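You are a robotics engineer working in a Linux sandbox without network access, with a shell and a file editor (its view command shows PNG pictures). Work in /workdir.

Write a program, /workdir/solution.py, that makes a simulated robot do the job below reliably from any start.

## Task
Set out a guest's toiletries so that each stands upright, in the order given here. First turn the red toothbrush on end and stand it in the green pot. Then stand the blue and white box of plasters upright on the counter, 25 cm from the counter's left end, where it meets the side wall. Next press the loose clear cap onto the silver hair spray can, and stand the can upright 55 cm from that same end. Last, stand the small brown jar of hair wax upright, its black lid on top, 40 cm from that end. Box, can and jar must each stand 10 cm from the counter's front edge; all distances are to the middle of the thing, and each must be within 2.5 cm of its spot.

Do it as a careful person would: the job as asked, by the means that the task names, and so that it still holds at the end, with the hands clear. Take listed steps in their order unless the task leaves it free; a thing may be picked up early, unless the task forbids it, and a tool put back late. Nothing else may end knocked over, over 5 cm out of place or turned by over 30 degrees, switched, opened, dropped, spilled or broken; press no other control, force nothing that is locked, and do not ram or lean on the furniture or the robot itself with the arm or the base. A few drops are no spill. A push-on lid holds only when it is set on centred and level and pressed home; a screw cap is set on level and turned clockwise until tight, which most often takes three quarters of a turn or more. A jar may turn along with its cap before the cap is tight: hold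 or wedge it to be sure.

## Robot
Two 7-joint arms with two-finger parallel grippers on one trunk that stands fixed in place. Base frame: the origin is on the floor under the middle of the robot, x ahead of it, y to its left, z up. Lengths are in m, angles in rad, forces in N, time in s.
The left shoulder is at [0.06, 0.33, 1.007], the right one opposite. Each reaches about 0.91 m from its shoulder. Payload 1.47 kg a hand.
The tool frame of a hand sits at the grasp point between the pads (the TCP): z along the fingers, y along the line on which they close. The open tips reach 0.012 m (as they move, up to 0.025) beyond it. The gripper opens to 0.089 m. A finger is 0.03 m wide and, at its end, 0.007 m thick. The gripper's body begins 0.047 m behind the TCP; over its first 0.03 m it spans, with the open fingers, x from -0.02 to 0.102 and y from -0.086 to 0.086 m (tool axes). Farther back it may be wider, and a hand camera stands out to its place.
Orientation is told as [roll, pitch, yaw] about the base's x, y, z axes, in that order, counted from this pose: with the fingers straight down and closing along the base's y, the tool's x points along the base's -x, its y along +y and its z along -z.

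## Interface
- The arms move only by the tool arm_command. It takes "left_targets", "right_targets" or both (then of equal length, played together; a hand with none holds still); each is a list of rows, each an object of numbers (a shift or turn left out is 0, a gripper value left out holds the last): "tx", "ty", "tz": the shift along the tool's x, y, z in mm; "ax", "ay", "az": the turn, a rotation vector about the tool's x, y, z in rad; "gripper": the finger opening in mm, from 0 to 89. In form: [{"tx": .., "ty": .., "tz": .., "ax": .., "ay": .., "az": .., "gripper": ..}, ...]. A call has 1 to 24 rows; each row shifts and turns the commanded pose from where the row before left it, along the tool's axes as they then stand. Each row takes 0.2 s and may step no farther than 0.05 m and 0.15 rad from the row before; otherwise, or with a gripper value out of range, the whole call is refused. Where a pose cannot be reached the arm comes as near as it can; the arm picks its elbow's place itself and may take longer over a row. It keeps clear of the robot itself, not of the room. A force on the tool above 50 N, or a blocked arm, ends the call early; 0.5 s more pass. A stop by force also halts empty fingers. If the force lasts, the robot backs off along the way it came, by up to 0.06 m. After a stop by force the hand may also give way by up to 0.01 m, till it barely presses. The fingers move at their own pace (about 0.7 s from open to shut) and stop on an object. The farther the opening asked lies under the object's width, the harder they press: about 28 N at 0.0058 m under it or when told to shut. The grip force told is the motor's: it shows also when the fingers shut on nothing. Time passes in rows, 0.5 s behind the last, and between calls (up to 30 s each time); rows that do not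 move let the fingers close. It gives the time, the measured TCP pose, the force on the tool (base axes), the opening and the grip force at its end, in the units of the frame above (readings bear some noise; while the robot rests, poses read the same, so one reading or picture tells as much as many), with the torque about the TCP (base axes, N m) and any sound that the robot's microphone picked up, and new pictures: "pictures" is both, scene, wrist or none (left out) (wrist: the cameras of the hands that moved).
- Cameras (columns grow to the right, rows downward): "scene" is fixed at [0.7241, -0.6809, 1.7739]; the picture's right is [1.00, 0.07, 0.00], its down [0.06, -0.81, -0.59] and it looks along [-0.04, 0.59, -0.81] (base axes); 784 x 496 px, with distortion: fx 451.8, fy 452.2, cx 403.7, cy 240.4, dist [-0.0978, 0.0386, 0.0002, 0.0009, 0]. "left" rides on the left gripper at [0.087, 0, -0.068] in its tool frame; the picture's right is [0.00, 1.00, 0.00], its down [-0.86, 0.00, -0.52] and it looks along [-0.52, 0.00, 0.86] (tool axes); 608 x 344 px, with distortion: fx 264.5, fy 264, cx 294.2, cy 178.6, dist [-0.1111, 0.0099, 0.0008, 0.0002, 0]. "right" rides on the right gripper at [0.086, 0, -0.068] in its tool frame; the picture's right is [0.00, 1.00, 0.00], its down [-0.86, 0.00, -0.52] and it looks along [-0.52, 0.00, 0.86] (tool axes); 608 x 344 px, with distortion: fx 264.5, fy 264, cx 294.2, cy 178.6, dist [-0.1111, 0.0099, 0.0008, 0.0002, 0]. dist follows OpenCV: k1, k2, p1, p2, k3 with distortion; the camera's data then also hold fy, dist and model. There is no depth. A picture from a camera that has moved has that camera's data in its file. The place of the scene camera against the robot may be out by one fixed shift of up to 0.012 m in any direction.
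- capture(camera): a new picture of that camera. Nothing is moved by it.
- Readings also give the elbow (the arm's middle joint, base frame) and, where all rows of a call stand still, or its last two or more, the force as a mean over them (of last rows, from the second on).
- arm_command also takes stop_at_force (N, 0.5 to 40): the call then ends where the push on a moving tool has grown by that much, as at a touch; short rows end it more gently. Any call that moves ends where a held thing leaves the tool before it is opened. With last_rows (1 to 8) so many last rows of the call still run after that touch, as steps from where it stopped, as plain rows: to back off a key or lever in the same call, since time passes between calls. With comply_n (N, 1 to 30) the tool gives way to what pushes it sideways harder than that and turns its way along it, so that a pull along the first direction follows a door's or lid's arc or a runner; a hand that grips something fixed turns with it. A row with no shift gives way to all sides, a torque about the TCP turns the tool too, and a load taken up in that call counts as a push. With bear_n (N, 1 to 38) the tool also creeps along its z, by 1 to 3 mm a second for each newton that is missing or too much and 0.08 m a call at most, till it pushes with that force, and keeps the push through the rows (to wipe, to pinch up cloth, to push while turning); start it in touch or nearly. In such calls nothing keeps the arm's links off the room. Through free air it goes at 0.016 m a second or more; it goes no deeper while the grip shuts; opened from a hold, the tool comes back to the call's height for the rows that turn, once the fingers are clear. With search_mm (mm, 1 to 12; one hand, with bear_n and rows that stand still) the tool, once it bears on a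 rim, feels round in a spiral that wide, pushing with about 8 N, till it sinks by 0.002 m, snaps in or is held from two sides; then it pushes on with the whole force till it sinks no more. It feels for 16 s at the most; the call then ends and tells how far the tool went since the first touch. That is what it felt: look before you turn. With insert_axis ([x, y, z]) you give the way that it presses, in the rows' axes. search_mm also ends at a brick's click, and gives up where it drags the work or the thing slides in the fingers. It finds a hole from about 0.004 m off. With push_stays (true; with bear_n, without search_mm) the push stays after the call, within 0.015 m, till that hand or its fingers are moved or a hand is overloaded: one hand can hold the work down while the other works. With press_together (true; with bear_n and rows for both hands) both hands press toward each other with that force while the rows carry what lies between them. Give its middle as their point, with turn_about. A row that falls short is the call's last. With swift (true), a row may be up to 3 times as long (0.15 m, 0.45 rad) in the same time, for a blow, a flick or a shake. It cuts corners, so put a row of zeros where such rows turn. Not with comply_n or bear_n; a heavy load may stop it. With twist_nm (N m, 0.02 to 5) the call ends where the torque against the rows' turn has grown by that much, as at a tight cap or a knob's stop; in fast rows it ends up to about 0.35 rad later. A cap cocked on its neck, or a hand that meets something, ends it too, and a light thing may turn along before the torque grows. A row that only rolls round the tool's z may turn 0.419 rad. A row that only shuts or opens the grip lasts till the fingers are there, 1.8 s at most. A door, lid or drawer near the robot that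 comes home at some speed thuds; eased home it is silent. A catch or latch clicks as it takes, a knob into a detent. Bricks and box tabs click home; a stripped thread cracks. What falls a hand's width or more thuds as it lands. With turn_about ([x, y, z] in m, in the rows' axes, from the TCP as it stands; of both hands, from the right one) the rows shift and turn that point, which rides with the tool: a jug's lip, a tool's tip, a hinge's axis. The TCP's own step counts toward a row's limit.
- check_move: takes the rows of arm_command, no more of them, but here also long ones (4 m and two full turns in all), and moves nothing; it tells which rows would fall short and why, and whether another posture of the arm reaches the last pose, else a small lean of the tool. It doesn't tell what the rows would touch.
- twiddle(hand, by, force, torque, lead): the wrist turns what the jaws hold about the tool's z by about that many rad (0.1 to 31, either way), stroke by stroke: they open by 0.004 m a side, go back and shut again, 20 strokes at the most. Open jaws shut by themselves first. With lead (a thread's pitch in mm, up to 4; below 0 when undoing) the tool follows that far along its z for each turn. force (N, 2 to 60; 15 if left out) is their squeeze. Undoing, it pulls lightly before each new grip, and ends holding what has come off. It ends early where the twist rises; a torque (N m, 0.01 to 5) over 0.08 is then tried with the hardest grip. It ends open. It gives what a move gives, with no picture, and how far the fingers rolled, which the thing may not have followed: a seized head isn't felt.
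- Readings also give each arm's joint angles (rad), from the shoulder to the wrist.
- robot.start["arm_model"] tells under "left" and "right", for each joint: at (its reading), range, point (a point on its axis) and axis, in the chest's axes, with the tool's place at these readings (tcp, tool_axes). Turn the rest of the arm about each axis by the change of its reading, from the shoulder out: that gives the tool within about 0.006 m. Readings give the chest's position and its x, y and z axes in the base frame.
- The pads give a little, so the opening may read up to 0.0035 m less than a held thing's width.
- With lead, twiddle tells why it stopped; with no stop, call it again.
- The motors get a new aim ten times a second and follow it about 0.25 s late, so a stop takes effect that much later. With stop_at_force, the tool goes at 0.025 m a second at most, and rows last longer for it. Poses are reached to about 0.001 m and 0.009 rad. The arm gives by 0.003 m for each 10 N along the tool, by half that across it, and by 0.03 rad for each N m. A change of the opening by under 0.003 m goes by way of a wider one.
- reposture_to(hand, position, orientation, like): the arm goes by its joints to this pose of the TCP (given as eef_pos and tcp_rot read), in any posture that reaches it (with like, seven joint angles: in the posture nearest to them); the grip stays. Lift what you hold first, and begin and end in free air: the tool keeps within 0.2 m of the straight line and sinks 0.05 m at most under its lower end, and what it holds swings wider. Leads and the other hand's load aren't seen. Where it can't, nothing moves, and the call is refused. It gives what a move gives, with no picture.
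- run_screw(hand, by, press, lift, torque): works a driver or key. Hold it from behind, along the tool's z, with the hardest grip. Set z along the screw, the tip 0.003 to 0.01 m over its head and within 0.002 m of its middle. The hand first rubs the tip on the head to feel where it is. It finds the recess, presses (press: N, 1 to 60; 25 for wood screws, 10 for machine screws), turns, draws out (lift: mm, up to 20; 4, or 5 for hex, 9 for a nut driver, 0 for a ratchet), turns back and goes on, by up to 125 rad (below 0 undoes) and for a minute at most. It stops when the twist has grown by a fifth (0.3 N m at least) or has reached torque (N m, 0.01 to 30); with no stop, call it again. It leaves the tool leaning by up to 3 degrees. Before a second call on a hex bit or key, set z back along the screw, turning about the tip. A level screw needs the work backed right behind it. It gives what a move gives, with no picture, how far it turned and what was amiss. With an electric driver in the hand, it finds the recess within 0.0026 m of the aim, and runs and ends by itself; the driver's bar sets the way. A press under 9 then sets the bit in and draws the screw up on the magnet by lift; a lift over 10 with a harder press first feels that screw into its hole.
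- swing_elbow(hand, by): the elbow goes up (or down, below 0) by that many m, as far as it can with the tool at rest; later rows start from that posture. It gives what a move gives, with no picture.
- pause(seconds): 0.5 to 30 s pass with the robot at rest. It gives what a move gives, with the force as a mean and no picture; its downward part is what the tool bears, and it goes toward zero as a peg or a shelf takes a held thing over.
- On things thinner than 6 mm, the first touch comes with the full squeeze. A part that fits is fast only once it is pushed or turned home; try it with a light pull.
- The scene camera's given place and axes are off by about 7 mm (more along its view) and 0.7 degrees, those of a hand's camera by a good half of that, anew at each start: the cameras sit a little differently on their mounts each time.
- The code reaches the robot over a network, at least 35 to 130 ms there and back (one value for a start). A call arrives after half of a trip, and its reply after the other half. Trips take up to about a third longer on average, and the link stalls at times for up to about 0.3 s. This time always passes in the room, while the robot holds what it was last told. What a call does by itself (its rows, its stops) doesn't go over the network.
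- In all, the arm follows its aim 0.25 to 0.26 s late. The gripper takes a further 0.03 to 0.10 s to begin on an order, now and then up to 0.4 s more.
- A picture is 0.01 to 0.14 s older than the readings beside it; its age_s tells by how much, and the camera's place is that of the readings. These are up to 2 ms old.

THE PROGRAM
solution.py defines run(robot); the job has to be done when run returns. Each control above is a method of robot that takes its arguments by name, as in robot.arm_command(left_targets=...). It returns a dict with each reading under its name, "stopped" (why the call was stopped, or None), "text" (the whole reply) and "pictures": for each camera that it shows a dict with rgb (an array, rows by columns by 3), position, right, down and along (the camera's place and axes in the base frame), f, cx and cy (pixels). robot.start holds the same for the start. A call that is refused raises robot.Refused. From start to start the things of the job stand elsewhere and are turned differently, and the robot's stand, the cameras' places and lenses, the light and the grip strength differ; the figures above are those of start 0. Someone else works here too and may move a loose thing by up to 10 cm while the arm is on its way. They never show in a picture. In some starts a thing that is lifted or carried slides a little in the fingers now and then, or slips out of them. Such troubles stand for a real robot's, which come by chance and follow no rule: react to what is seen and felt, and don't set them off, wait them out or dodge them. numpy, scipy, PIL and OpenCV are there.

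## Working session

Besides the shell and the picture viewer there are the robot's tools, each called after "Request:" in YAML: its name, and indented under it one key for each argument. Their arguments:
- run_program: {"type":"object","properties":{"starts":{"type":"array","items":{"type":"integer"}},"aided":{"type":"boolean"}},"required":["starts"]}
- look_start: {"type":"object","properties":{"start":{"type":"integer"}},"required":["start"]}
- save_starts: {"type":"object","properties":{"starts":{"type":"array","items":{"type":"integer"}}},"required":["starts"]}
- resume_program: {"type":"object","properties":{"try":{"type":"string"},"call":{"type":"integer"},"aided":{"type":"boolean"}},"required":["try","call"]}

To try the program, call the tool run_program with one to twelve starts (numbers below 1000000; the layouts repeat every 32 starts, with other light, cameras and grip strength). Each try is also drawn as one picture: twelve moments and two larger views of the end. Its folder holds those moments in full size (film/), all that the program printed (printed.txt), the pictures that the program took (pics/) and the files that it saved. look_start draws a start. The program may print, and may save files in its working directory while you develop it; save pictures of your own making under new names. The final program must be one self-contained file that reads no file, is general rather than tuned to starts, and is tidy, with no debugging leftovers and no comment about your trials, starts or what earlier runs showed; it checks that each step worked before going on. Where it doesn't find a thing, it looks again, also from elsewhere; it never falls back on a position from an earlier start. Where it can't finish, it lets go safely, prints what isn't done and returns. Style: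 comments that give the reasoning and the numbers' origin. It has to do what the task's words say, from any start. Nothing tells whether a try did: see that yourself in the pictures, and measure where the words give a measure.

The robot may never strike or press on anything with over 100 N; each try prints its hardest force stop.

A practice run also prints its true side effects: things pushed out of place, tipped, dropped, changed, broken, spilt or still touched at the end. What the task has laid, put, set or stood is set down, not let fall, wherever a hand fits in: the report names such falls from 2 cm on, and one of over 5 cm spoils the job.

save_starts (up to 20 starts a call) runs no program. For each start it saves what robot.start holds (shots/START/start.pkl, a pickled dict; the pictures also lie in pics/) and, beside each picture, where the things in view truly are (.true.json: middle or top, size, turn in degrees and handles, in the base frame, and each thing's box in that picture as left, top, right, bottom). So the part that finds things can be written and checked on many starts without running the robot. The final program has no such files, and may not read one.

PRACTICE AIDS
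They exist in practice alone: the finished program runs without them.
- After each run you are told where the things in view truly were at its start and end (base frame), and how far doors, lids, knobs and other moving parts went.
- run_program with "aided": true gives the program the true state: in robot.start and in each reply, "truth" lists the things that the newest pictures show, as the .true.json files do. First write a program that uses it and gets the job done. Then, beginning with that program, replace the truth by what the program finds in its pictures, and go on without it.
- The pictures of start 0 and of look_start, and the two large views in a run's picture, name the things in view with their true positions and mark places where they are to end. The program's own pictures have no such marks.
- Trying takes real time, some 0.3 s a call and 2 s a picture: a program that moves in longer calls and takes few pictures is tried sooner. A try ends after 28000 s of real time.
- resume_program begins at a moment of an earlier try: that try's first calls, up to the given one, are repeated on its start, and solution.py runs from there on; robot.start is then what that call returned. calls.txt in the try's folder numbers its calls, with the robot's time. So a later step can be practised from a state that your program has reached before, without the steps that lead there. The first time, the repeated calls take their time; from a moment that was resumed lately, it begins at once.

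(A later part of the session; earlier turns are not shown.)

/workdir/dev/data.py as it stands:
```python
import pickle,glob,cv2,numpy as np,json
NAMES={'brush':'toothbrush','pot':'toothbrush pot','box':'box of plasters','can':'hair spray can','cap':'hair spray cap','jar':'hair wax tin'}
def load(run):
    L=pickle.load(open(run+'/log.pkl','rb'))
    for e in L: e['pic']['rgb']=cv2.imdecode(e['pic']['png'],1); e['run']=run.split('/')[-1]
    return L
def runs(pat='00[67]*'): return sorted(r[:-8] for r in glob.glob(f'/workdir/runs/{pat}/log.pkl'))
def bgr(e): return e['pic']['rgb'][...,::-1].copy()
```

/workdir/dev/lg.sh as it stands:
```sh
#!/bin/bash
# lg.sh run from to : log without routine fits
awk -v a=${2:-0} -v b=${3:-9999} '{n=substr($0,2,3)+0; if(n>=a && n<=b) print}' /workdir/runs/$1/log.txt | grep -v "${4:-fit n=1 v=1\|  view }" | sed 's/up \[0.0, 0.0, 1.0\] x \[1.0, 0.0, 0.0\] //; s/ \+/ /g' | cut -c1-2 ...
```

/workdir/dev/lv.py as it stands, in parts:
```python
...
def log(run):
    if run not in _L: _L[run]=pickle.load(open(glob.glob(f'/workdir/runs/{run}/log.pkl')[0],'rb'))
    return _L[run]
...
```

Request:
run_program:
  starts: [41,42,45,46,47,48]
  aided: true

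```text
start 41: the program ran to its end; ended at 186 s after 82 calls; force stops 0; side effects: none; picture: runs/013_start41/film.png
truly, at the start (base frame, m): toothbrush middle [0.498, -0.327, 0.824], turned -74.0 degrees; toothbrush pot top [0.613, -0.361, 0.822], turned -141.0 degrees; box of plasters middle [0.482, 0.391, 0.868], turned -40.0 degrees; short counter top [0.815, 0.17, 0.816], turned -90.0 degrees; hair spray can middle [0.606, -0.11, 0.91], turned -179.0 degrees; hair wax tin middle [0.63, 0.08, 0.85], turned -90.0 degrees; spray button middle [0.606, -0.11, 1.013], slid to -0.0 (shut 0.0, open 0.003); wax tin lid middle [0.63, 0.08, 0.88], turned -90.0 degrees; hair spray cap middle [0.63, 0.18, 0.846], turned -90.0 degrees
truly, at the end (base frame, m): toothbrush middle [0.627, -0.383, 0.916], turned -59.0 degrees; toothbrush pot top [0.613, -0.361, 0.822], turned -141.0 degrees; box of plasters middle [0.529, 0.234, 0.868], turned -90.0 degrees; short counter top [0.815, 0.17, 0.816], turned -90.0 degrees; hair spray can middle [0.606, -0.11, 0.91], turned -179.0 degrees; hair wax tin middle [0.63, 0.08, 0.85], turned -90.0 degrees; hair spray cap middle [0.662, 0.211, 0.846], turned -60.0 degrees; wax tin lid middle [0.63, 0.08, 0.88], turned -90.0 degrees; nail brush middle [0.78, 0.08, 0.833], turned -5.0 degrees; face cloth middle [0.815, 0.278, 0.82]; top towel drawer middle [0.643, 0.194, 0.657], slid to 0.0 (shut 0.0, open 0.4); sponge middle [0.78, -0.03, 0.832]; scrubbing brush middle [0.94, 0.023, 0.858], turned -85.0 degrees; spray button middle [0.606, -0.11, 1.013], slid to -0.0 (shut 0.0, open 0.003); toothbrush pot middle [0.613, -0.361, 0.866], turned -141.0 degrees
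truly, parts that move: spray button slides from 0 (shut) to 3 (open) mm: -0 at the start, -0 to -0 on the way, -0 at the end; left cupboard door turns from 0 (shut) to 95 (open) degrees: 0 at the start, 0 to 0 on the way, 0 at the end; soap pump slides from 0 (shut) to 15 (open) mm: -0 at the start, -0 to -0 on the way, -0 at the end; top towel drawer slides from 0 (shut) to 400 (open) mm: 0 at the start, 0 to 0 on the way, 0 at the end; second towel drawer slides from 0 (shut) to 400 (open) mm: 0 at the start, 0 to 0 on the way, 0 at the end
Starting anew, as no way to carry the cap.
Starting anew, as no way to carry the cap.
Starting anew, as no way to carry the cap.
Starting anew, as no way to carry the cap.
Starting anew, as no way to carry the cap.
Starting anew, as no way to carry the cap.
Starting anew, as no way to carry the cap.
Starting anew, as no way to carry the cap.
Starting anew, as no way to carry the cap.
Starting anew, as no way to carry the cap.
Stopped: too many attempts to press the cap onto the can. Not done: press the cap onto the can; stand the can on its spot; stand the jar on its spot.

start 42: the program ran to its end; ended at 231 s after 121 calls; force stops 0; side effects: none; picture: runs/013_start42/film.png
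truly, at the start (base frame, m): toothbrush middle [0.421, -0.072, 0.824], turned 91.0 degrees; toothbrush pot top [0.556, -0.305, 0.822], turned -171.0 degrees; box of plasters middle [0.454, 0.41, 0.868], turned -40.0 degrees; short counter top [0.765, 0.27, 0.816], turned -90.0 degrees; hair spray can middle [0.621, -0.022, 0.91], turned 98.0 degrees; hair wax tin middle [0.58, 0.18, 0.85], turned -90.0 degrees; spray button middle [0.621, -0.022, 1.013], slid to -0.0 (shut 0.0, open 0.003); wax tin lid middle [0.58, 0.18, 0.88], turned -90.0 degrees; toothbrush pot middle [0.556, -0.305, 0.866], turned -171.0 degrees; hair spray cap middle [0.58, 0.28, 0.846], turned -90.0 degrees
truly, at the end (base frame, m): toothbrush middle [0.566, -0.281, 0.915], turned 76.0 degrees; toothbrush pot top [0.556, -0.305, 0.822], turned -171.0 degrees; box of plasters middle [0.478, 0.341, 0.868], turned -90.0 degrees; short counter top [0.765, 0.27, 0.816], turned -90.0 degrees; hair spray can middle [0.481, 0.035, 0.91], turned 99.0 degrees; hair wax tin middle [0.479, 0.184, 0.85], turned -60.0 degrees; spray button middle [0.481, 0.035, 1.013], slid to -0.0 (shut 0.0, open 0.003); hair spray cap middle [0.481, 0.035, 0.997], turned 90.0 degrees; wax tin lid middle [0.479, 0.184, 0.88], turned -60.0 degrees; nail brush middle [0.73, 0.18, 0.833], turned -5.0 degrees; toothbrush pot middle [0.556, -0.305, 0.866], turned -171.0 degrees; sponge middle [0.73, 0.07, 0.832]
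truly, parts that move: spray button slides from 0 (shut) to 3 (open) mm: -0 at the start, -0 to -0 on the way, -0 at the end; top towel drawer slides from 0 (shut) to 400 (open) mm: 0 at the start, 0 to 0 on the way, 0 at the end; left cupboard door turns from 0 (shut) to 95 (open) degrees: 0 at the start, 0 to 0 on the way, 0 at the end; second towel drawer slides from 0 (shut) to 400 (open) mm: 0 at the start, 0 to 0 on the way, 0 at the end; soap pump slides from 0 (shut) to 15 (open) mm: -0 at the start, -0 to -0 on the way, -0 at the end
Done: the toothbrush stands in the pot, and box, capped can and jar stand on their spots.

start 45: the program ran to its end; ended at 227 s after 124 calls; force stops 0; side effects: none; picture: runs/013_start45/film.png
truly, at the start (base frame, m): toothbrush middle [0.438, -0.424, 0.824], turned 96.0 degrees; toothbrush pot top [0.607, -0.209, 0.822], turned -28.0 degrees; box of plasters middle [0.565, 0.319, 0.868], turned -40.0 degrees; short counter top [0.765, 0.22, 0.816], turned -90.0 degrees; hair spray can middle [0.446, 0.07, 0.91], turned -54.0 degrees; hair wax tin middle [0.58, 0.13, 0.85], turned -90.0 degrees; spray button middle [0.446, 0.07, 1.013], slid to -0.0 (shut 0.0, open 0.003); wax tin lid middle [0.58, 0.13, 0.88], turned -90.0 degrees; hair spray cap middle [0.58, 0.23, 0.846], turned -90.0 degrees; toothbrush pot middle [0.607, -0.209, 0.866], turned -28.0 degrees
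truly, at the end (base frame, m): toothbrush middle [0.606, -0.184, 0.915], turned 91.0 degrees; toothbrush pot top [0.607, -0.209, 0.822], turned -28.0 degrees; box of plasters middle [0.478, 0.289, 0.868], turned 90.0 degrees; short counter top [0.765, 0.22, 0.816], turned -90.0 degrees; hair spray can middle [0.477, -0.017, 0.91], turned -69.0 degrees; hair wax tin middle [0.48, 0.13, 0.85], turned -105.0 degrees; spray button middle [0.477, -0.017, 1.013], slid to -0.0 (shut 0.0, open 0.003); hair spray cap middle [0.477, -0.017, 0.997], turned -101.0 degrees; wax tin lid middle [0.48, 0.13, 0.88], turned -105.0 degrees; nail brush middle [0.73, 0.13, 0.833], turned -5.0 degrees; sponge middle [0.73, 0.02, 0.832]
truly, parts that move: spray button slides from 0 (shut) to 3 (open) mm: -0 at the start, -0 to -0 on the way, -0 at the end; left cupboard door turns from 0 (shut) to 95 (open) degrees: 0 at the start, 0 to 0 on the way, 0 at the end; soap pump slides from 0 (shut) to 15 (open) mm: -0 at the start, -0 to -0 on the way, -0 at the end; top towel drawer slides from 0 (shut) to 400 (open) mm: 0 at the start, 0 to 0 on the way, 0 at the end; second towel drawer slides from 0 (shut) to 400 (open) mm: 0 at the start, 0 to 0 on the way, 0 at the end
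Done: the toothbrush stands in the pot, and box, capped can and jar stand on their spots.

start 46: the program ran to its end; ended at 254 s after 147 calls; force stops 0; side effects: none; picture: runs/013_start46/film.png
truly, at the start (base frame, m): toothbrush middle [0.378, -0.376, 0.824], turned -52.0 degrees; toothbrush pot top [0.517, -0.213, 0.822], turned -175.0 degrees; box of plasters middle [0.356, 0.326, 0.868], turned -40.0 degrees; short counter top [0.715, 0.22, 0.816], turned -90.0 degrees; hair spray can middle [0.386, -0.037, 0.91], turned 55.0 degrees; hair wax tin middle [0.53, 0.13, 0.85], turned -90.0 degrees; spray button middle [0.386, -0.037, 1.013], slid to -0.0 (shut 0.0, open 0.003); wax tin lid middle [0.53, 0.13, 0.88], turned -90.0 degrees; toothbrush pot middle [0.517, -0.213, 0.866], turned -175.0 degrees; hair spray cap middle [0.53, 0.23, 0.846], turned -90.0 degrees
truly, at the end (base frame, m): toothbrush middle [0.52, -0.188, 0.915], turned 90.0 degrees; toothbrush pot top [0.517, -0.213, 0.822], turned -175.0 degrees; box of plasters middle [0.428, 0.285, 0.868], turned -90.0 degrees; short counter top [0.715, 0.22, 0.816], turned -90.0 degrees; hair spray can middle [0.428, -0.018, 0.91], turned 55.0 degrees; hair wax tin middle [0.429, 0.133, 0.85], turned -105.0 degrees; spray button middle [0.428, -0.018, 1.013], slid to -0.0 (shut 0.0, open 0.003); hair spray cap middle [0.428, -0.018, 0.997], turned -60.0 degrees; wax tin lid middle [0.429, 0.133, 0.88], turned -105.0 degrees; nail brush middle [0.68, 0.13, 0.833], turned -5.0 degrees; sponge middle [0.68, 0.02, 0.832]; toothbrush pot middle [0.517, -0.213, 0.866], turned -175.0 degrees
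truly, parts that move: spray button slides from 0 (shut) to 3 (open) mm: -0 at the start, -0 to -0 on the way, -0 at the end; left cupboard door turns from 0 (shut) to 95 (open) degrees: 0 at the start, 0 to 0 on the way, 0 at the end; soap pump slides from 0 (shut) to 15 (open) mm: -0 at the start, -0 to -0 on the way, -0 at the end; top towel drawer slides from 0 (shut) to 400 (open) mm: 0 at the start, 0 to 0 on the way, 0 at the end; second towel drawer slides from 0 (shut) to 400 (open) mm: 0 at the start, 0 to 0 on the way, 0 at the end
Starting anew, as the box slipped out of the fingers.
Done: the toothbrush stands in the pot, and box, capped can and jar stand on their spots.
['missing box']

start 47: the program ran to its end; ended at 152 s after 81 calls; force stops 0; side effects: none; picture: runs/013_start47/film.png
truly, at the start (base frame, m): toothbrush middle [0.552, -0.143, 0.824], turned -152.0 degrees; toothbrush pot top [0.516, -0.31, 0.822], turned -89.0 degrees; box of plasters middle [0.45, 0.177, 0.868], turned -40.0 degrees; short counter top [0.765, 0.22, 0.816], turned -90.0 degrees; hair spray can middle [0.497, 0.071, 0.91], turned -19.0 degrees; hair wax tin middle [0.58, 0.13, 0.85], turned -90.0 degrees; spray button middle [0.497, 0.071, 1.013], slid to -0.0 (shut 0.0, open 0.003); toothbrush pot middle [0.516, -0.31, 0.866], turned -89.0 degrees; wax tin lid middle [0.58, 0.13, 0.88], turned -90.0 degrees; hair spray cap middle [0.58, 0.23, 0.846], turned -90.0 degrees
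truly, at the end (base frame, m): toothbrush middle [0.523, -0.334, 0.916], turned -73.0 degrees; toothbrush pot top [0.516, -0.31, 0.822], turned -89.0 degrees; box of plasters middle [0.557, 0.38, 0.868], turned -30.0 degrees; short counter top [0.765, 0.22, 0.816], turned -90.0 degrees; hair spray can middle [0.497, 0.071, 0.91], turned -19.0 degrees; hair wax tin middle [0.58, 0.13, 0.85], turned -90.0 degrees; hair spray cap middle [0.58, 0.23, 0.846], turned -90.0 degrees; wax tin lid middle [0.58, 0.13, 0.88], turned -90.0 degrees; face cloth middle [0.765, 0.328, 0.82]; spray button middle [0.497, 0.071, 1.013], slid to -0.0 (shut 0.0, open 0.003); nail brush middle [0.73, 0.13, 0.833], turned -5.0 degrees; top towel drawer middle [0.593, 0.244, 0.657], slid to 0.0 (shut 0.0, open 0.4); toothbrush pot middle [0.516, -0.31, 0.866], turned -89.0 degrees; sponge middle [0.73, 0.02, 0.832]
truly, parts that move: spray button slides from 0 (shut) to 3 (open) mm: -0 at the start, -0 to -0 on the way, -0 at the end; left cupboard door turns from 0 (shut) to 95 (open) degrees: 0 at the start, 0 to 0 on the way, 0 at the end; spray bottle trigger turns from 0 (shut) to 20 (open) degrees: -0 at the start, -0 to -0 on the way, -0 at the end; top towel drawer slides from 0 (shut) to 400 (open) mm: 0 at the start, 0 to 0 on the way, 0 at the end
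Starting anew, as the left arm was stopped: stopped in row 2 (left hand): the force on the tool changed by as much as was asked; the commanded pose now lies on the row's line, as far along as the tool got.
Starting anew, as the left arm was stopped: stopped in row 2 (left hand): the force on the tool changed by as much as was asked; the commanded pose now lies on the row's line, as far along as the tool got.
Starting anew, as the left arm was stopped: stopped in row 2 (left hand): the force on the tool changed by as much as was asked; the commanded pose now lies on the row's line, as far along as the tool got.
Starting anew, as the left arm was stopped: stopped in row 2 (left hand): the force on the tool changed by as much as was asked; the commanded pose now lies on the row's line, as far along as the tool got.
Starting anew, as the left arm was stopped: stopped in row 2 (left hand): the force on the tool changed by as much as was asked; the commanded pose now lies on the row's line, as far along as the tool got.
Starting anew, as the left arm was stopped: stopped in row 2 (left hand): the force on the tool changed by as much as was asked; the commanded pose now lies on the row's line, as far along as the tool got.
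Starting anew, as the left arm was stopped: stopped in row 2 (left hand): the force on the tool changed by as much as was asked; the commanded pose now lies on the row's line, as far along as the tool got.
Starting anew, as the left arm was stopped: stopped in row 2 (left hand): the force on the tool changed by as much as was asked; the commanded pose now lies on the row's line, as far along as the tool got.
Starting anew, as the left arm was stopped: stopped in row 2 (left hand): the force on the tool changed by as much as was asked; the commanded pose now lies on the row's line, as far along as the tool got.
Starting anew, as the left arm was stopped: stopped in row 2 (left hand): the force on the tool changed by as much as was asked; the commanded pose now lies on the row's line, as far along as the tool got.
Stopped: too many attempts to stand the box on its spot. Not done: stand the box on its spot; press the cap onto the can; stand the can on its spot; stand the jar on its spot.

start 48: the program ran to its end; ended at 208 s after 117 calls; force stops 0; side effects: none; picture: runs/013_start48/film.png
truly, at the start (base frame, m): toothbrush middle [0.443, -0.217, 0.824], turned -6.0 degrees; toothbrush pot top [0.52, -0.324, 0.822], turned 155.0 degrees; box of plasters middle [0.492, 0.426, 0.868], turned -40.0 degrees; short counter top [0.715, 0.22, 0.816], turned -90.0 degrees; hair spray can middle [0.41, -0.013, 0.91], turned -156.0 degrees; hair wax tin middle [0.53, 0.13, 0.85], turned -90.0 degrees; spray button middle [0.41, -0.013, 1.013], slid to -0.0 (shut 0.0, open 0.003); wax tin lid middle [0.53, 0.13, 0.88], turned -90.0 degrees; hair spray cap middle [0.53, 0.23, 0.846], turned -90.0 degrees; toothbrush pot middle [0.52, -0.324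, 0.866], turned 155.0 degrees
truly, at the end (base frame, m): toothbrush middle [0.534, -0.303, 0.915], turned 64.0 degrees; toothbrush pot top [0.52, -0.324, 0.822], turned 155.0 degrees; box of plasters middle [0.433, 0.281, 0.868], turned -90.0 degrees; short counter top [0.715, 0.22, 0.816], turned -90.0 degrees; hair spray can middle [0.428, -0.019, 0.91], turned -155.0 degrees; hair wax tin middle [0.429, 0.13, 0.85], turned -105.0 degrees; spray button middle [0.428, -0.019, 1.013], slid to -0.0 (shut 0.0, open 0.003); hair spray cap middle [0.428, -0.019, 0.997], turned -116.0 degrees; wax tin lid middle [0.429, 0.13, 0.88], turned -105.0 degrees; toothbrush pot middle [0.52, -0.324, 0.866], turned 155.0 degrees; nail brush middle [0.68, 0.13, 0.833], turned -5.0 degrees; sponge middle [0.68, 0.02, 0.832]
truly, parts that move: spray button slides from 0 (shut) to 3 (open) mm: -0 at the start, -0 to -0 on the way, -0 at the end; left cupboard door turns from 0 (shut) to 95 (open) degrees: 0 at the start, 0 to 0 on the way, 0 at the end; soap pump slides from 0 (shut) to 15 (open) mm: -0 at the start, -0 to -0 on the way, -0 at the end; top towel drawer slides from 0 (shut) to 400 (open) mm: 0 at the start, 0 to 0 on the way, 0 at the end; second towel drawer slides from 0 (shut) to 400 (open) mm: 0 at the start, 0 to 0 on the way, 0 at the end
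Done: the toothbrush stands in the pot, and box, capped can and jar stand on their spots.
```

```bash
cd /workdir/dev && ./lg.sh 013_start41 55 84 | head -70; echo ======; ./lg.sh 013_start47 38 66 | head -70
```

```text
[ 55 117.4] inhand s=0.34 before=0.29 shift [-1.6, -0.0, 0.5] turn 0.016 | old err [-0.0, -0.8, -0.1] tilt 0 yaw -90.0 | new err [-0.0, -2.1, -1.2] tilt 0 yaw -90.0
[ 55 117.4] carried to [0.53, 0.23, 0.91, 7.85, 0.35, 0.0] 0.0252 1.2s
[ 56 120.0] feel 2.5 True short of aim [-2.6, 0.7, 30.2] F [0.8, 0.6, 0.4] gap 0.0252
[ 57 121.4] let go box [528.7, 233.4, 868.7] up [-0.0, -0.0, 1.0] x [-0.0, -1.0, -0.0] err [-0.3, -0.6, 0.7] tilt 0 yaw -90.0
[ 60 123.2] fit n=619 v=1 d=0.20 s=0.42 box [528.7, 233.6, 868.5] up [0.0, 0.0, 1.0] x [-0.0, -1.0, -0.0] err [-0.3, -0.4, 0.5] tilt 0 yaw -90.0
[ 60 123.2] plan_pick left cap [0.63, 0.18, 0.86, 5.5, 0.21, 0.0] 13.0s
[ 68 146.9] fit n=660 v=1 d=0.18 s=0.34 cap [630.1, 179.5, 846.0] err [0.1, -0.5, 0.0] tilt 0 yaw -90.0
[ 70 151.6] feel 4 False short of aim [1.8, -1.6, 1.1] F [0.7, 1.0, 0.6] gap 0.0824
[ 71 151.6] fit n=659 v=1 d=0.13 s=0.12 cap [630.1, 178.9, 846.0] err [0.1, -1.1, 0.0] tilt 0 yaw -90.0
[ 73 154.5] holding cap 0.0508 err [0.2, -0.5, 0.0] tilt 0 yaw -90.0
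[ 73 154.5] !! TROUBLE no way to carry the cap
[ 73 154.5] !! TROUBLE no way to carry the cap
[ 73 154.5] !! TROUBLE no way to carry the cap
[ 73 154.5] !! TROUBLE no way to carry the cap
[ 73 154.5] !! TROUBLE no way to carry the cap
[ 73 154.5] !! TROUBLE no way to carry the cap
[ 73 154.5] !! TROUBLE no way to carry the cap
[ 73 154.5] !! TROUBLE no way to carry the cap
[ 73 154.5] !! TROUBLE no way to carry the cap
[ 73 154.5] !! TROUBLE no way to carry the cap
[ 77 180.5] inhand s=0.22 before=0.20 shift [-0.4, 0.0, 0.1] turn 0.021 | old err [-0.2, -0.0, 0.1] tilt 0 yaw -60.0 | new err [-0.5, 0.0, -0.0] tilt 0 yaw -60.0
[ 77 180.5] carried to [0.66, 0.21, 0.86, 6.02, 0.21, 0.0] 0.0508 0.7s
[ 78 182.9] feel 2.5 True short of aim [1.3, -0.8, 29.9] F [0.5, 0.0, 1.3] gap 0.0508
[ 79 184.2] let go cap [662.4, 211.0, 846.0] up [-0.0, 0.01, 1.0] x [0.87, 0.5, -0.0] err [0.4, -0.0, -0.0] tilt 0 yaw -60.0
[ 82 186.0] fit n=719 v=1 d=0.18 s=0.38 cap [662.1, 211.0, 846.0] up [-0.0, 0.0, 1.0] x [0.87, 0.5, -0.0] err [0.1, -0.0, 0.0] tilt 0 yaw -60.0
[ 82 186.0] END pot [614.8, -361.1, 866.0] err [1.8, -0.1, 0.0] tilt 0 yaw -141.0
[ 82 186.0] END jar [629.9, 79.6, 852.0] err [-0.1, -0.4, 2.0] tilt 0 yaw -90.0
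[ 82 186.0] END can [604.1, -106.1, 918.5] err [-1.9, 3.9, 8.5] tilt 0 yaw -179.0
[ 82 186.0] END brush [627.3, -380.7, 915.2] up [0.1, -0.16, 0.98] x [-0.0, 0.99, 0.17] err [0.3, 2.3, -0.8] tilt 79 yaw -59.0
[ 82 186.0] END box [528.7, 233.6, 868.5] up [0.0, 0.0, 1.0] x [-0.0, -1.0, -0.0] err [-0.3, -0.4, 0.5] tilt 0 yaw -90.0
[ 82 186.0] END cap [662.1, 211.0, 846.0] up [-0.0, 0.0, 1.0] x [0.87, 0.5, -0.0] err [0.1, -0.0, 0.0] tilt 0 yaw -60.0
======
[ 39 86.2] fit n=729 v=1 d=0.39 s=0.33 pot [516.5, -310.4, 866.0] err [0.5, -0.4, 0.0] tilt 0 yaw -89.0
[ 39 86.2] fit n=5967 v=1 d=0.44 s=0.03 brush [527.6, -349.2, 823.0] up [0.39, -0.92, 0.0] x [0.0, -0.0, -1.0] err [4.6, -15.2, -93.0] tilt 78 yaw -73.0
[ 39 86.2] inpot s=0.39 brush [523.8, -334.9, 915.1] up [0.06, -0.19, 0.98] x [-0.0, 0.98, 0.19] err [0.8, -0.9, -0.9] tilt 78 yaw -73.0
[ 40 92.5] plan_pick left box [0.45, 0.18, 0.91, 8.69, -0.17, 0.0] 2.7s
[ 47 101.4] fit n=637 v=1 d=0.69 s=0.26 can [498.2, 70.7, 918.5] err [1.2, -0.3, 8.5] tilt 0 yaw -19.0
[ 47 101.4] fit n=518 v=1 d=0.19 s=0.41 box [452.4, 174.5, 868.5] up [0.0, 0.0, 1.0] x [0.76, -0.65, 0.0] err [2.4, -2.5, 0.5] tilt 0 yaw -40.0
[ 49 107.6] feel 4 False short of aim [-0.2, 3.7, 0.7] F [-0.1, -0.2, 0.4] gap 0.056
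[ 50 107.6] fit n=512 v=1 d=0.14 s=0.36 box [452.1, 175.3, 868.5] up [0.0, 0.0, 1.0] x [0.77, -0.64, 0.0] err [2.1, -1.7, 0.5] tilt 0 yaw -40.0
[ 52 110.2] holding box 0.0244 err [3.1, -2.4, -0.5] tilt 0 yaw -40.0
[ 56 115.5] fit n=665 v=1 d=0.69 s=0.26 can [497.9, 70.6, 918.5] err [0.9, -0.4, 8.5] tilt 0 yaw -19.0
[ 56 115.5] inhand s=0.13 before=0.06 shift [-11.9, 0.0, -16.3] turn 0.219 | old err [-0.3, -3.1, 0.4] tilt 0 yaw -90.0 | new err [-0.2, -12.2, 18.5] tilt 0 yaw -90.0
[ 58 120.0] !! TROUBLE the left arm was stopped: stopped in row 2 (left hand): the force on the tool changed by as much as was asked; the commanded pose now lies on the row's line, as far along as the tool got
[ 60 122.5] !! TROUBLE the left arm was stopped: stopped in row 2 (left hand): the force on the tool changed by as much as was asked; the commanded pose now lies on the row's line, as far along as the tool got
[ 62 125.0] !! TROUBLE the left arm was stopped: stopped in row 2 (left hand): the force on the tool changed by as much as was asked; the commanded pose now lies on the row's line, as far along as the tool got
[ 64 127.5] !! TROUBLE the left arm was stopped: stopped in row 2 (left hand): the force on the tool changed by as much as was asked; the commanded pose now lies on the row's line, as far along as the tool got
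[ 66 130.0] !! TROUBLE the left arm was stopped: stopped in row 2 (left hand): the force on the tool changed by as much as was asked; the commanded pose now lies on the row's line, as far along as the tool got
```

```bash
cd /workdir/dev && ./lg.sh 013_start46 38 90 | head -70; echo =====;  grep -h '!!\|heard' /workdir/runs/013_start4[2568]/log.txt | cut -c1-220
```

```text
[ 38 88.0] fit n=729 v=1 d=0.39 s=0.30 pot [517.2, -214.1, 866.0] err [0.2, -1.1, 0.0] tilt 0 yaw -175.0
[ 38 88.0] fit n=695 v=1 d=0.61 s=0.27 cap [531.1, 231.1, 846.0] err [1.1, 1.1, 0.0] tilt 0 yaw -90.0
[ 38 88.0] fit n=5971 v=1 d=0.44 s=0.06 brush [519.3, -169.4, 823.0] up [-0.17, 0.99, 0.0] x [-0.0, 0.0, -1.0] err [-0.7, 18.6, -92.0] tilt 74 yaw 90.0
[ 38 88.0] inpot s=0.78 brush [520.6, -186.4, 913.2] up [-0.01, 0.28, 0.96] x [0.0, 0.96, -0.28] err [0.6, 1.6, -1.8] tilt 74 yaw 90.0
[ 39 94.0] plan_pick left box [0.35, 0.33, 0.91, 8.73, 0.0, 0.0] 2.6s
[ 46 102.8] fit n=459 v=1 d=0.19 s=0.40 box [358.6, 323.4, 868.5] up [0.0, 0.0, 1.0] x [0.76, -0.65, 0.0] err [2.6, -2.6, 0.5] tilt 0 yaw -40.0
[ 48 108.4] feel 4 False short of aim [0.5, -1.0, 0.0] F [-0.5, 0.5, -0.3] gap 0.056
[ 49 108.4] fit n=459 v=1 d=0.14 s=0.37 box [358.3, 324.0, 868.5] up [0.0, 0.0, 1.0] x [0.76, -0.65, 0.0] err [2.3, -2.0, 0.5] tilt 0 yaw -40.0
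[ 51 110.7] holding box 0.0256 err [2.4, -2.8, -0.5] tilt 0 yaw -40.0
[ 55 115.9] inhand s=0.31 before=0.21 shift [-42.4, 0.0, 15.2] turn -0.589 | old err [-0.1, -3.4, 0.3] tilt 1 yaw -90.0 | new err [-0.2, -45.9, -14.5] tilt 1 yaw -90.0
[ 59 121.2] inhand s=0.34 before=0.34 shift [0.4, 0.0, -0.9] turn 0.000 | old err [-0.3, -29.9, -37.7] tilt 33 yaw -90.0 | new err [-0.3, -30.1, -36.7] tilt 33 yaw -90.0
[ 59 121.2] carried to [0.43, 0.28, 0.94, 7.85, 0.58, 0.0] 0.0251 2.3s
[ 60 125.0] feel 2.5 True short of aim [0.7, -1.8, 3.4] F [0.3, 0.2, 0.4] gap 0.0251
[ 61 126.0] let go box [428.4, 280.0, 841.9] up [-0.0, 0.01, 1.0] x [0.0, -1.0, 0.01] err [-0.6, -65.0, -26.1] tilt 0 yaw -90.0
[ 64 127.8] fit n=647 v=1 d=0.21 s=0.44 box [428.7, 344.6, 868.5] up [-0.0, -0.0, 1.0] x [-0.03, -1.0, 0.0] err [-0.3, -0.4, 0.5] tilt 0 yaw -90.0
[ 64 127.8] plan_pick left box [0.43, 0.34, 0.91, 7.83, 0.0, 0.0] 1.8s
[ 71 136.2] fit n=657 v=1 d=0.19 s=0.40 box [429.3, 341.8, 868.5] up [-0.0, -0.0, 1.0] x [0.0, -1.0, 0.0] err [0.3, -3.2, 0.5] tilt 0 yaw -90.0
[ 73 140.9] feel 4 False short of aim [0.3, 0.1, 0.4] F [0.2, -0.3, 0.6] gap 0.0564
[ 74 140.9] fit n=656 v=1 d=0.14 s=0.39 box [429.0, 342.7, 868.5] up [-0.0, -0.0, 1.0] x [-0.01, -1.0, 0.0] err [-0.0, -2.3, 0.5] tilt 0 yaw -90.0
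[ 76 143.2] holding box 0.0256 err [-0.1, -3.2, -0.5] tilt 1 yaw -90.0
[ 80 147.1] inhand s=0.32 before=0.24 shift [-43.5, -0.0, 14.1] turn -0.600 | old err [-0.1, -2.9, -0.3] tilt 1 yaw -90.0 | new err [-0.1, -46.3, -14.5] tilt 1 yaw -90.0
[ 82 150.6] let go box [428.0, 238.7, 894.3] up [0.0, 0.56, 0.83] x [0.0, -0.83, 0.56] err [-0.0, -46.3, 26.3] tilt 0 yaw -90.0
[ 82 150.6] !! TROUBLE the box slipped out of the fingers
[ 82 150.6] !! find missing {'box'}
[ 86 157.8] fit n=5996 v=2 d=0.42 s=0.38 box [425.2, 285.7, 868.5] up [0.0, 0.0, 1.0] x [0.02, -1.0, 0.0] err [-2.8, 0.7, 0.5] tilt 0 yaw -90.0
[ 86 157.8] fit n=5996 v=2 d=0.44 s=0.30 box [425.4, 305.1, 852.0] up [-0.02, -1.0, 0.0] x [-0.0, -0.0, -1.0] err [-2.6, 20.1, -16.0] tilt 0 yaw -90.0
[ 86 157.8] fit n=5996 v=2 d=0.47 s=0.22 box [350.8, 266.0, 829.0] up [0.99, 0.12, 0.0] x [-0.12, 0.99, 0.0] err [-77.2, -19.0, -39.0] tilt 0 yaw -90.0
[ 86 157.8] plan_pick left cap [0.53, 0.23, 0.86, 7.07, 0.0, 0.0] 1.8s
=====
[ 82  169.8]    heard: snap
[ 87  169.4]    heard: snap
[ 82  150.6] !! TROUBLE the box slipped out of the fingers
[ 82  150.6] !! find missing {'box'}
[110  198.7]    heard: snap
[ 80  151.9]    heard: snap
```

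```bash
cd /workdir/dev && cat dry.py; cat vis.py | head -40; grep -h 'stop:' /workdir/runs/*/log.txt | sed 's/.*stop: //; s/[0-9.]\+/N/g' | sort | uniq -c | cut -c1-330
```

```text
# kinematic stand-in for the robot: checks plans on the saved starts (no perception)
import pickle,json,sys,glob,types,time,numpy as np
from scipy.spatial.transform import Rotation as Rot
src='\n\n\n'.join(open(f).read().strip('\n') for f in sorted(glob.glob('/workdir/dev/parts/[1-6]*.py')))+'\n'
open('/tmp/dry_all.py','w').write(src); S=types.ModuleType('dry_all'); sys.modules['dry_all']=S; exec(compile(src,'/tmp/dry_all.py','exec'),S.__dict__)
NAMES={'brush':'toothbrush','pot':'toothbrush pot','box':'box of plasters','can':'hair spray can','cap':'hair spray cap','jar':'hair wax tin'}
def r2(v): return np.round(np.asarray(v,float),2).tolist()
class Fake:
    class Refused(Exception):pass
    def __init__(s,i):
        s.start=pickle.load(open(f'/workdir/shots/{i}/start.pkl','rb')); T={}
        for c in ['scene','left','right']:
            for t in json.load(open(f'/workdir/shots/{i}/pics/000_{c}.true.json'))['things']:
                if 'centre' not in t and t['name']=='toothbrush pot': t=dict(t,centre=t['top'],yaw=0)
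                T.setdefault(t['name'],t)
        j=T['hair wax tin']['centre']; T.setdefault('hair spray cap',dict(name='hair spray cap',centre=[j[0],j[1]+.1,.846],yaw=0))
        s.st={k:v for k,v in s.start.items() if k not in('pictures','truth')}; s.st.update(text='',stopped=None)
        s.arm={h:S.Arm(s.start['arm_model'][h],[0,0,1.007],np.eye(3)) for h in('left','right')}
        c=T['short counter']['top']; s.counter=S.Counter(np.array([c[0]-.385,c[1]+.31]),0.0); s.things={}; s.rows=0; s.out=[]; s.w=0; s.heavy=0
        for n,N in NAMES.items():
            c=np.array(T[N]['centre']); yaw=np.radians(T[N].get('yaw',0))
            s.things[n]=S.resting(n,S.turn(2,yaw)@S.turn(1,np.pi/2)).moved(c*[1,1,0],np.eye(3)) if n=='brush' else S.standing(n,c,yaw if n=='box' else 0)
    def arm_command(s,left_targets=None,right_targets=None,**k):
        h='left' if left_targets else 'right'; rows=left_targets or right_targets; s.rows+=len(rows)
        p=np.array(s.st[h+'_eef_pos']);R=Rot.from_euler('xyz',s.st[h+'_tcp_rot']).as_matrix()@np.diag([-1.,1,-1]); path=[]
        for r in rows:
            d=np.array([r.get(k,0) for k in('tx','ty','tz')])/1000;a=np.array([r.get(k,0) for k in('ax','ay','az')])
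            assert np.linalg.norm(d)<=0.05 and np.linalg.norm(a)<=0.15,(d,a)
            p=p+R@d;R=R@Rot.from_rotvec(a).as_matrix(); path.append(S.pose_from(p,R,0))
            if 'gripper' in r: s.st[h+'_finger_gap']=r['gripper']/1000 or s.w
        q=s.arm[h].follow(np.array(s.st[h+'_joint angles']),np.array([path]))[0][0,-1]
        s.st[h+'_joint angles']=q;s.st[h+'_eef_pos']=p;s.st[h+'_tcp_rot']=Rot.from_matrix(R@np.diag([-1.,1,-1])).as_euler('xyz')
        return dict(s.st)
    def pause(s,**k):
        s.heavy^=1; f=[0,0,-1.8*(1-s.heavy)]
        return dict(s.st,**{'left_mean force':f,'right_mean force':f})
def patch():
    W,J,H=S.World,S.Job,S.Hand
    W.view=lambda w,h,p=None:None; W.look=lambda w,h,e=None:(e=="pot" and h.pose[2]>1.03 and w.watch(w.other(h),e) or None,None); W.track=lambda w,v,e=None:set(w.things)
    S.find_counter=lambda v:(F.counter,1); S.fit_in_hand=lambda v,held,tool:(held,.3,.3)
    def find(w,v,names):
        for n in names:
            if n not in w.things: w.things[n]=F.things[n]
            w.missing.discard(n)
        return not w.missing
    W.find=find
    def feel(h,pose,force,step=0.004):
        if force==4: h.move([pose]); return False
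        h.move([S.raised(pose,{2:0.008,S.TOUCH:0.03,3:0.027}.get(force,0.02))]); return True
    H.feel=feel
    co=J.close_on
    def close_on(j,hand,thing,pose,grasp): F.w=grasp.width; F.out.append(f'{hand.side[0]}:{thing.name}{r2(pose[3:])}'); return co(j,hand,thing,pose,grasp)
    J.close_on=close_on
    tr=W.travel
    def travel(w,h,g,c):
        r=tr(w,h,g,c)
        if not r: F.out.append(f'NOTRAVEL {h.side} {r2(g[0])}')
        return r
    W.travel=travel
patch()
def go(i,change=None):
    global F
    F=Fake(i); t=time.time()
    if change: change(F)
    import io,contextlib; b=io.StringIO()
    with contextlib.redirect_stdout(b): S.run(F)
    txt=b.getvalue().strip().replace('\n',' | '); ok='Done:' in txt
    return ok,f"{i} {'ok' if ok else 'FAIL'} rows {F.rows} {time.time()-t:.0f}s {' '.join(F.out)} {txt.split('Done:')[0].split('Not done')[0]}"
if __name__=='__main__':
    for i in map(int,sys.argv[1:]): print(go(i)[1],flush=True)
import sys; sys.path.insert(0,'/workdir/dev')
from data import *
import glob
def build(upto='4'):
    src=''.join(open(f).read()+'\n\n' for f in sorted(glob.glob('/workdir/dev/parts/[1-4]*.py')))
    g={'__name__':'vis_'}; import types; m=types.ModuleType('vis_'); sys.modules['vis_']=m; exec(compile(src,'all','exec'),m.__dict__); open('/tmp/all.py','w').write(src); return m
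S=build()
from scipy.spatial.transform import Rotation
def tool(st,side): return np.array(st[side+'_eef_pos']),Rotation.from_euler('xyz',st[side+'_tcp_rot']).as_matrix()@np.diag([-1.,1,-1])
def start(i): return pickle.load(open(f'/workdir/shots/{i}/start.pkl','rb'))
def start_truth(i):
    T={}
    for c in ['scene','left','right']:
        for t in json.load(open(f'/workdir/shots/{i}/pics/000_{c}.true.json'))['things']:
            if t['name']=='toothbrush pot' and 'centre' not in t: t=dict(t,centre=[t['top'][0],t['top'][1],.866],yaw=0)
            T.setdefault(t['name'],t)
    j=T['hair wax tin']['centre']; T.setdefault('hair spray cap',dict(name='hair spray cap',centre=[j[0],j[1]+.1,.846],yaw=0))
    return T
def show(v): return np.ascontiguousarray(np.clip(v.rgb[...,::-1]*170,0,255).astype(np.uint8))
def thing_of(name,T):
    t=T[NAMES['can' if name=='capped' else name]]; c=np.array(t['centre']); yaw=np.radians(t.get('yaw',0))
    if name=='brush': return S.Thing(name,np.r_[c[:2],S.COUNTER_Z+0.005],S.turn(2,yaw)@S.turn(1,np.pi/2))
    return S.standing(name,c,yaw)
def views(run):
    L=load(run); mounts={}
    for e in L:
        if e['cam']=='scene': continue
        a=(e['pic'],tool(e['state'],e['cam']),e['state'][e['cam']+'_finger_gap'])
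        if e['cam'] not in mounts: mounts[e['cam']]=S.calibrated(S.View(*a))[0]
        e['args']=a+(mounts[e['cam']],)
    return [e for e in L if 'args' in e]
def draw(v,th,im,z=1,col=(0,0,255),off=(0,0)):
    _,a,b=S.visible_edges(v,S.OUTLINES[th.name],th.centre[None],th.axes[None])
    for p in (a+b)/2:
        if np.abs(p).max()<3000: cv2.circle(im,tuple(np.round((p-off+.5)*z-.5).astype(int)),1,col,-1)
def crop(v,th,size=380,gain=170):
    _,a,b=S.visible_edges(v,S.OUTLINES[th.name],th.centre[None],th.axes[None]); lo,hi=a.min(0),a.max(0); w=int((hi-lo).max()+24); o=np.round((lo+hi)/2-w/2)
    z=size/w; im=cv2.warpAffine(np.clip(v.rgb[...,::-1]*gain,0,255).astype(np.uint8),np.array([[z,0,(.5-o[0])*z-.5],[0,z,(.5-o[1])*z-.5]]),(size,size),flags=cv2.INTER_CUBIC); draw(v,th,im,z,off=o); return im
def dataset(): return pickle.load(open('/workdir/dev/set.pkl','rb'))
def view(e):
      2 stopped in row N (left hand): the force on the tool passed its limit at N N (the readings are from after the stop); the commanded pose is now the measured one
      1 stopped in row N (right hand): the force on the tool passed its limit at N N (the readings are from after the stop); the commanded pose is now the measured one
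      5 stopped in row N (right hand): the held thing left the tool; the commanded pose is now the measured one
```

```bash
cd /workdir/dev && python lv.py 013_start46:$(python - <<'E'
import pickle
L=pickle.load(open('/workdir/runs/013_start46/log.pkl','rb'))
print(','.join(str(i) for i,e in enumerate(L) if e['n'] in(54,55)))
E
) 013_start47:$(python - <<'E'
import pickle
L=pickle.load(open('/workdir/runs/013_start47/log.pkl','rb'))
print(','.join(str(i) for i,e in enumerate(L) if e['n'] in(55,56)))
E
)
```

```text
(no output)
```

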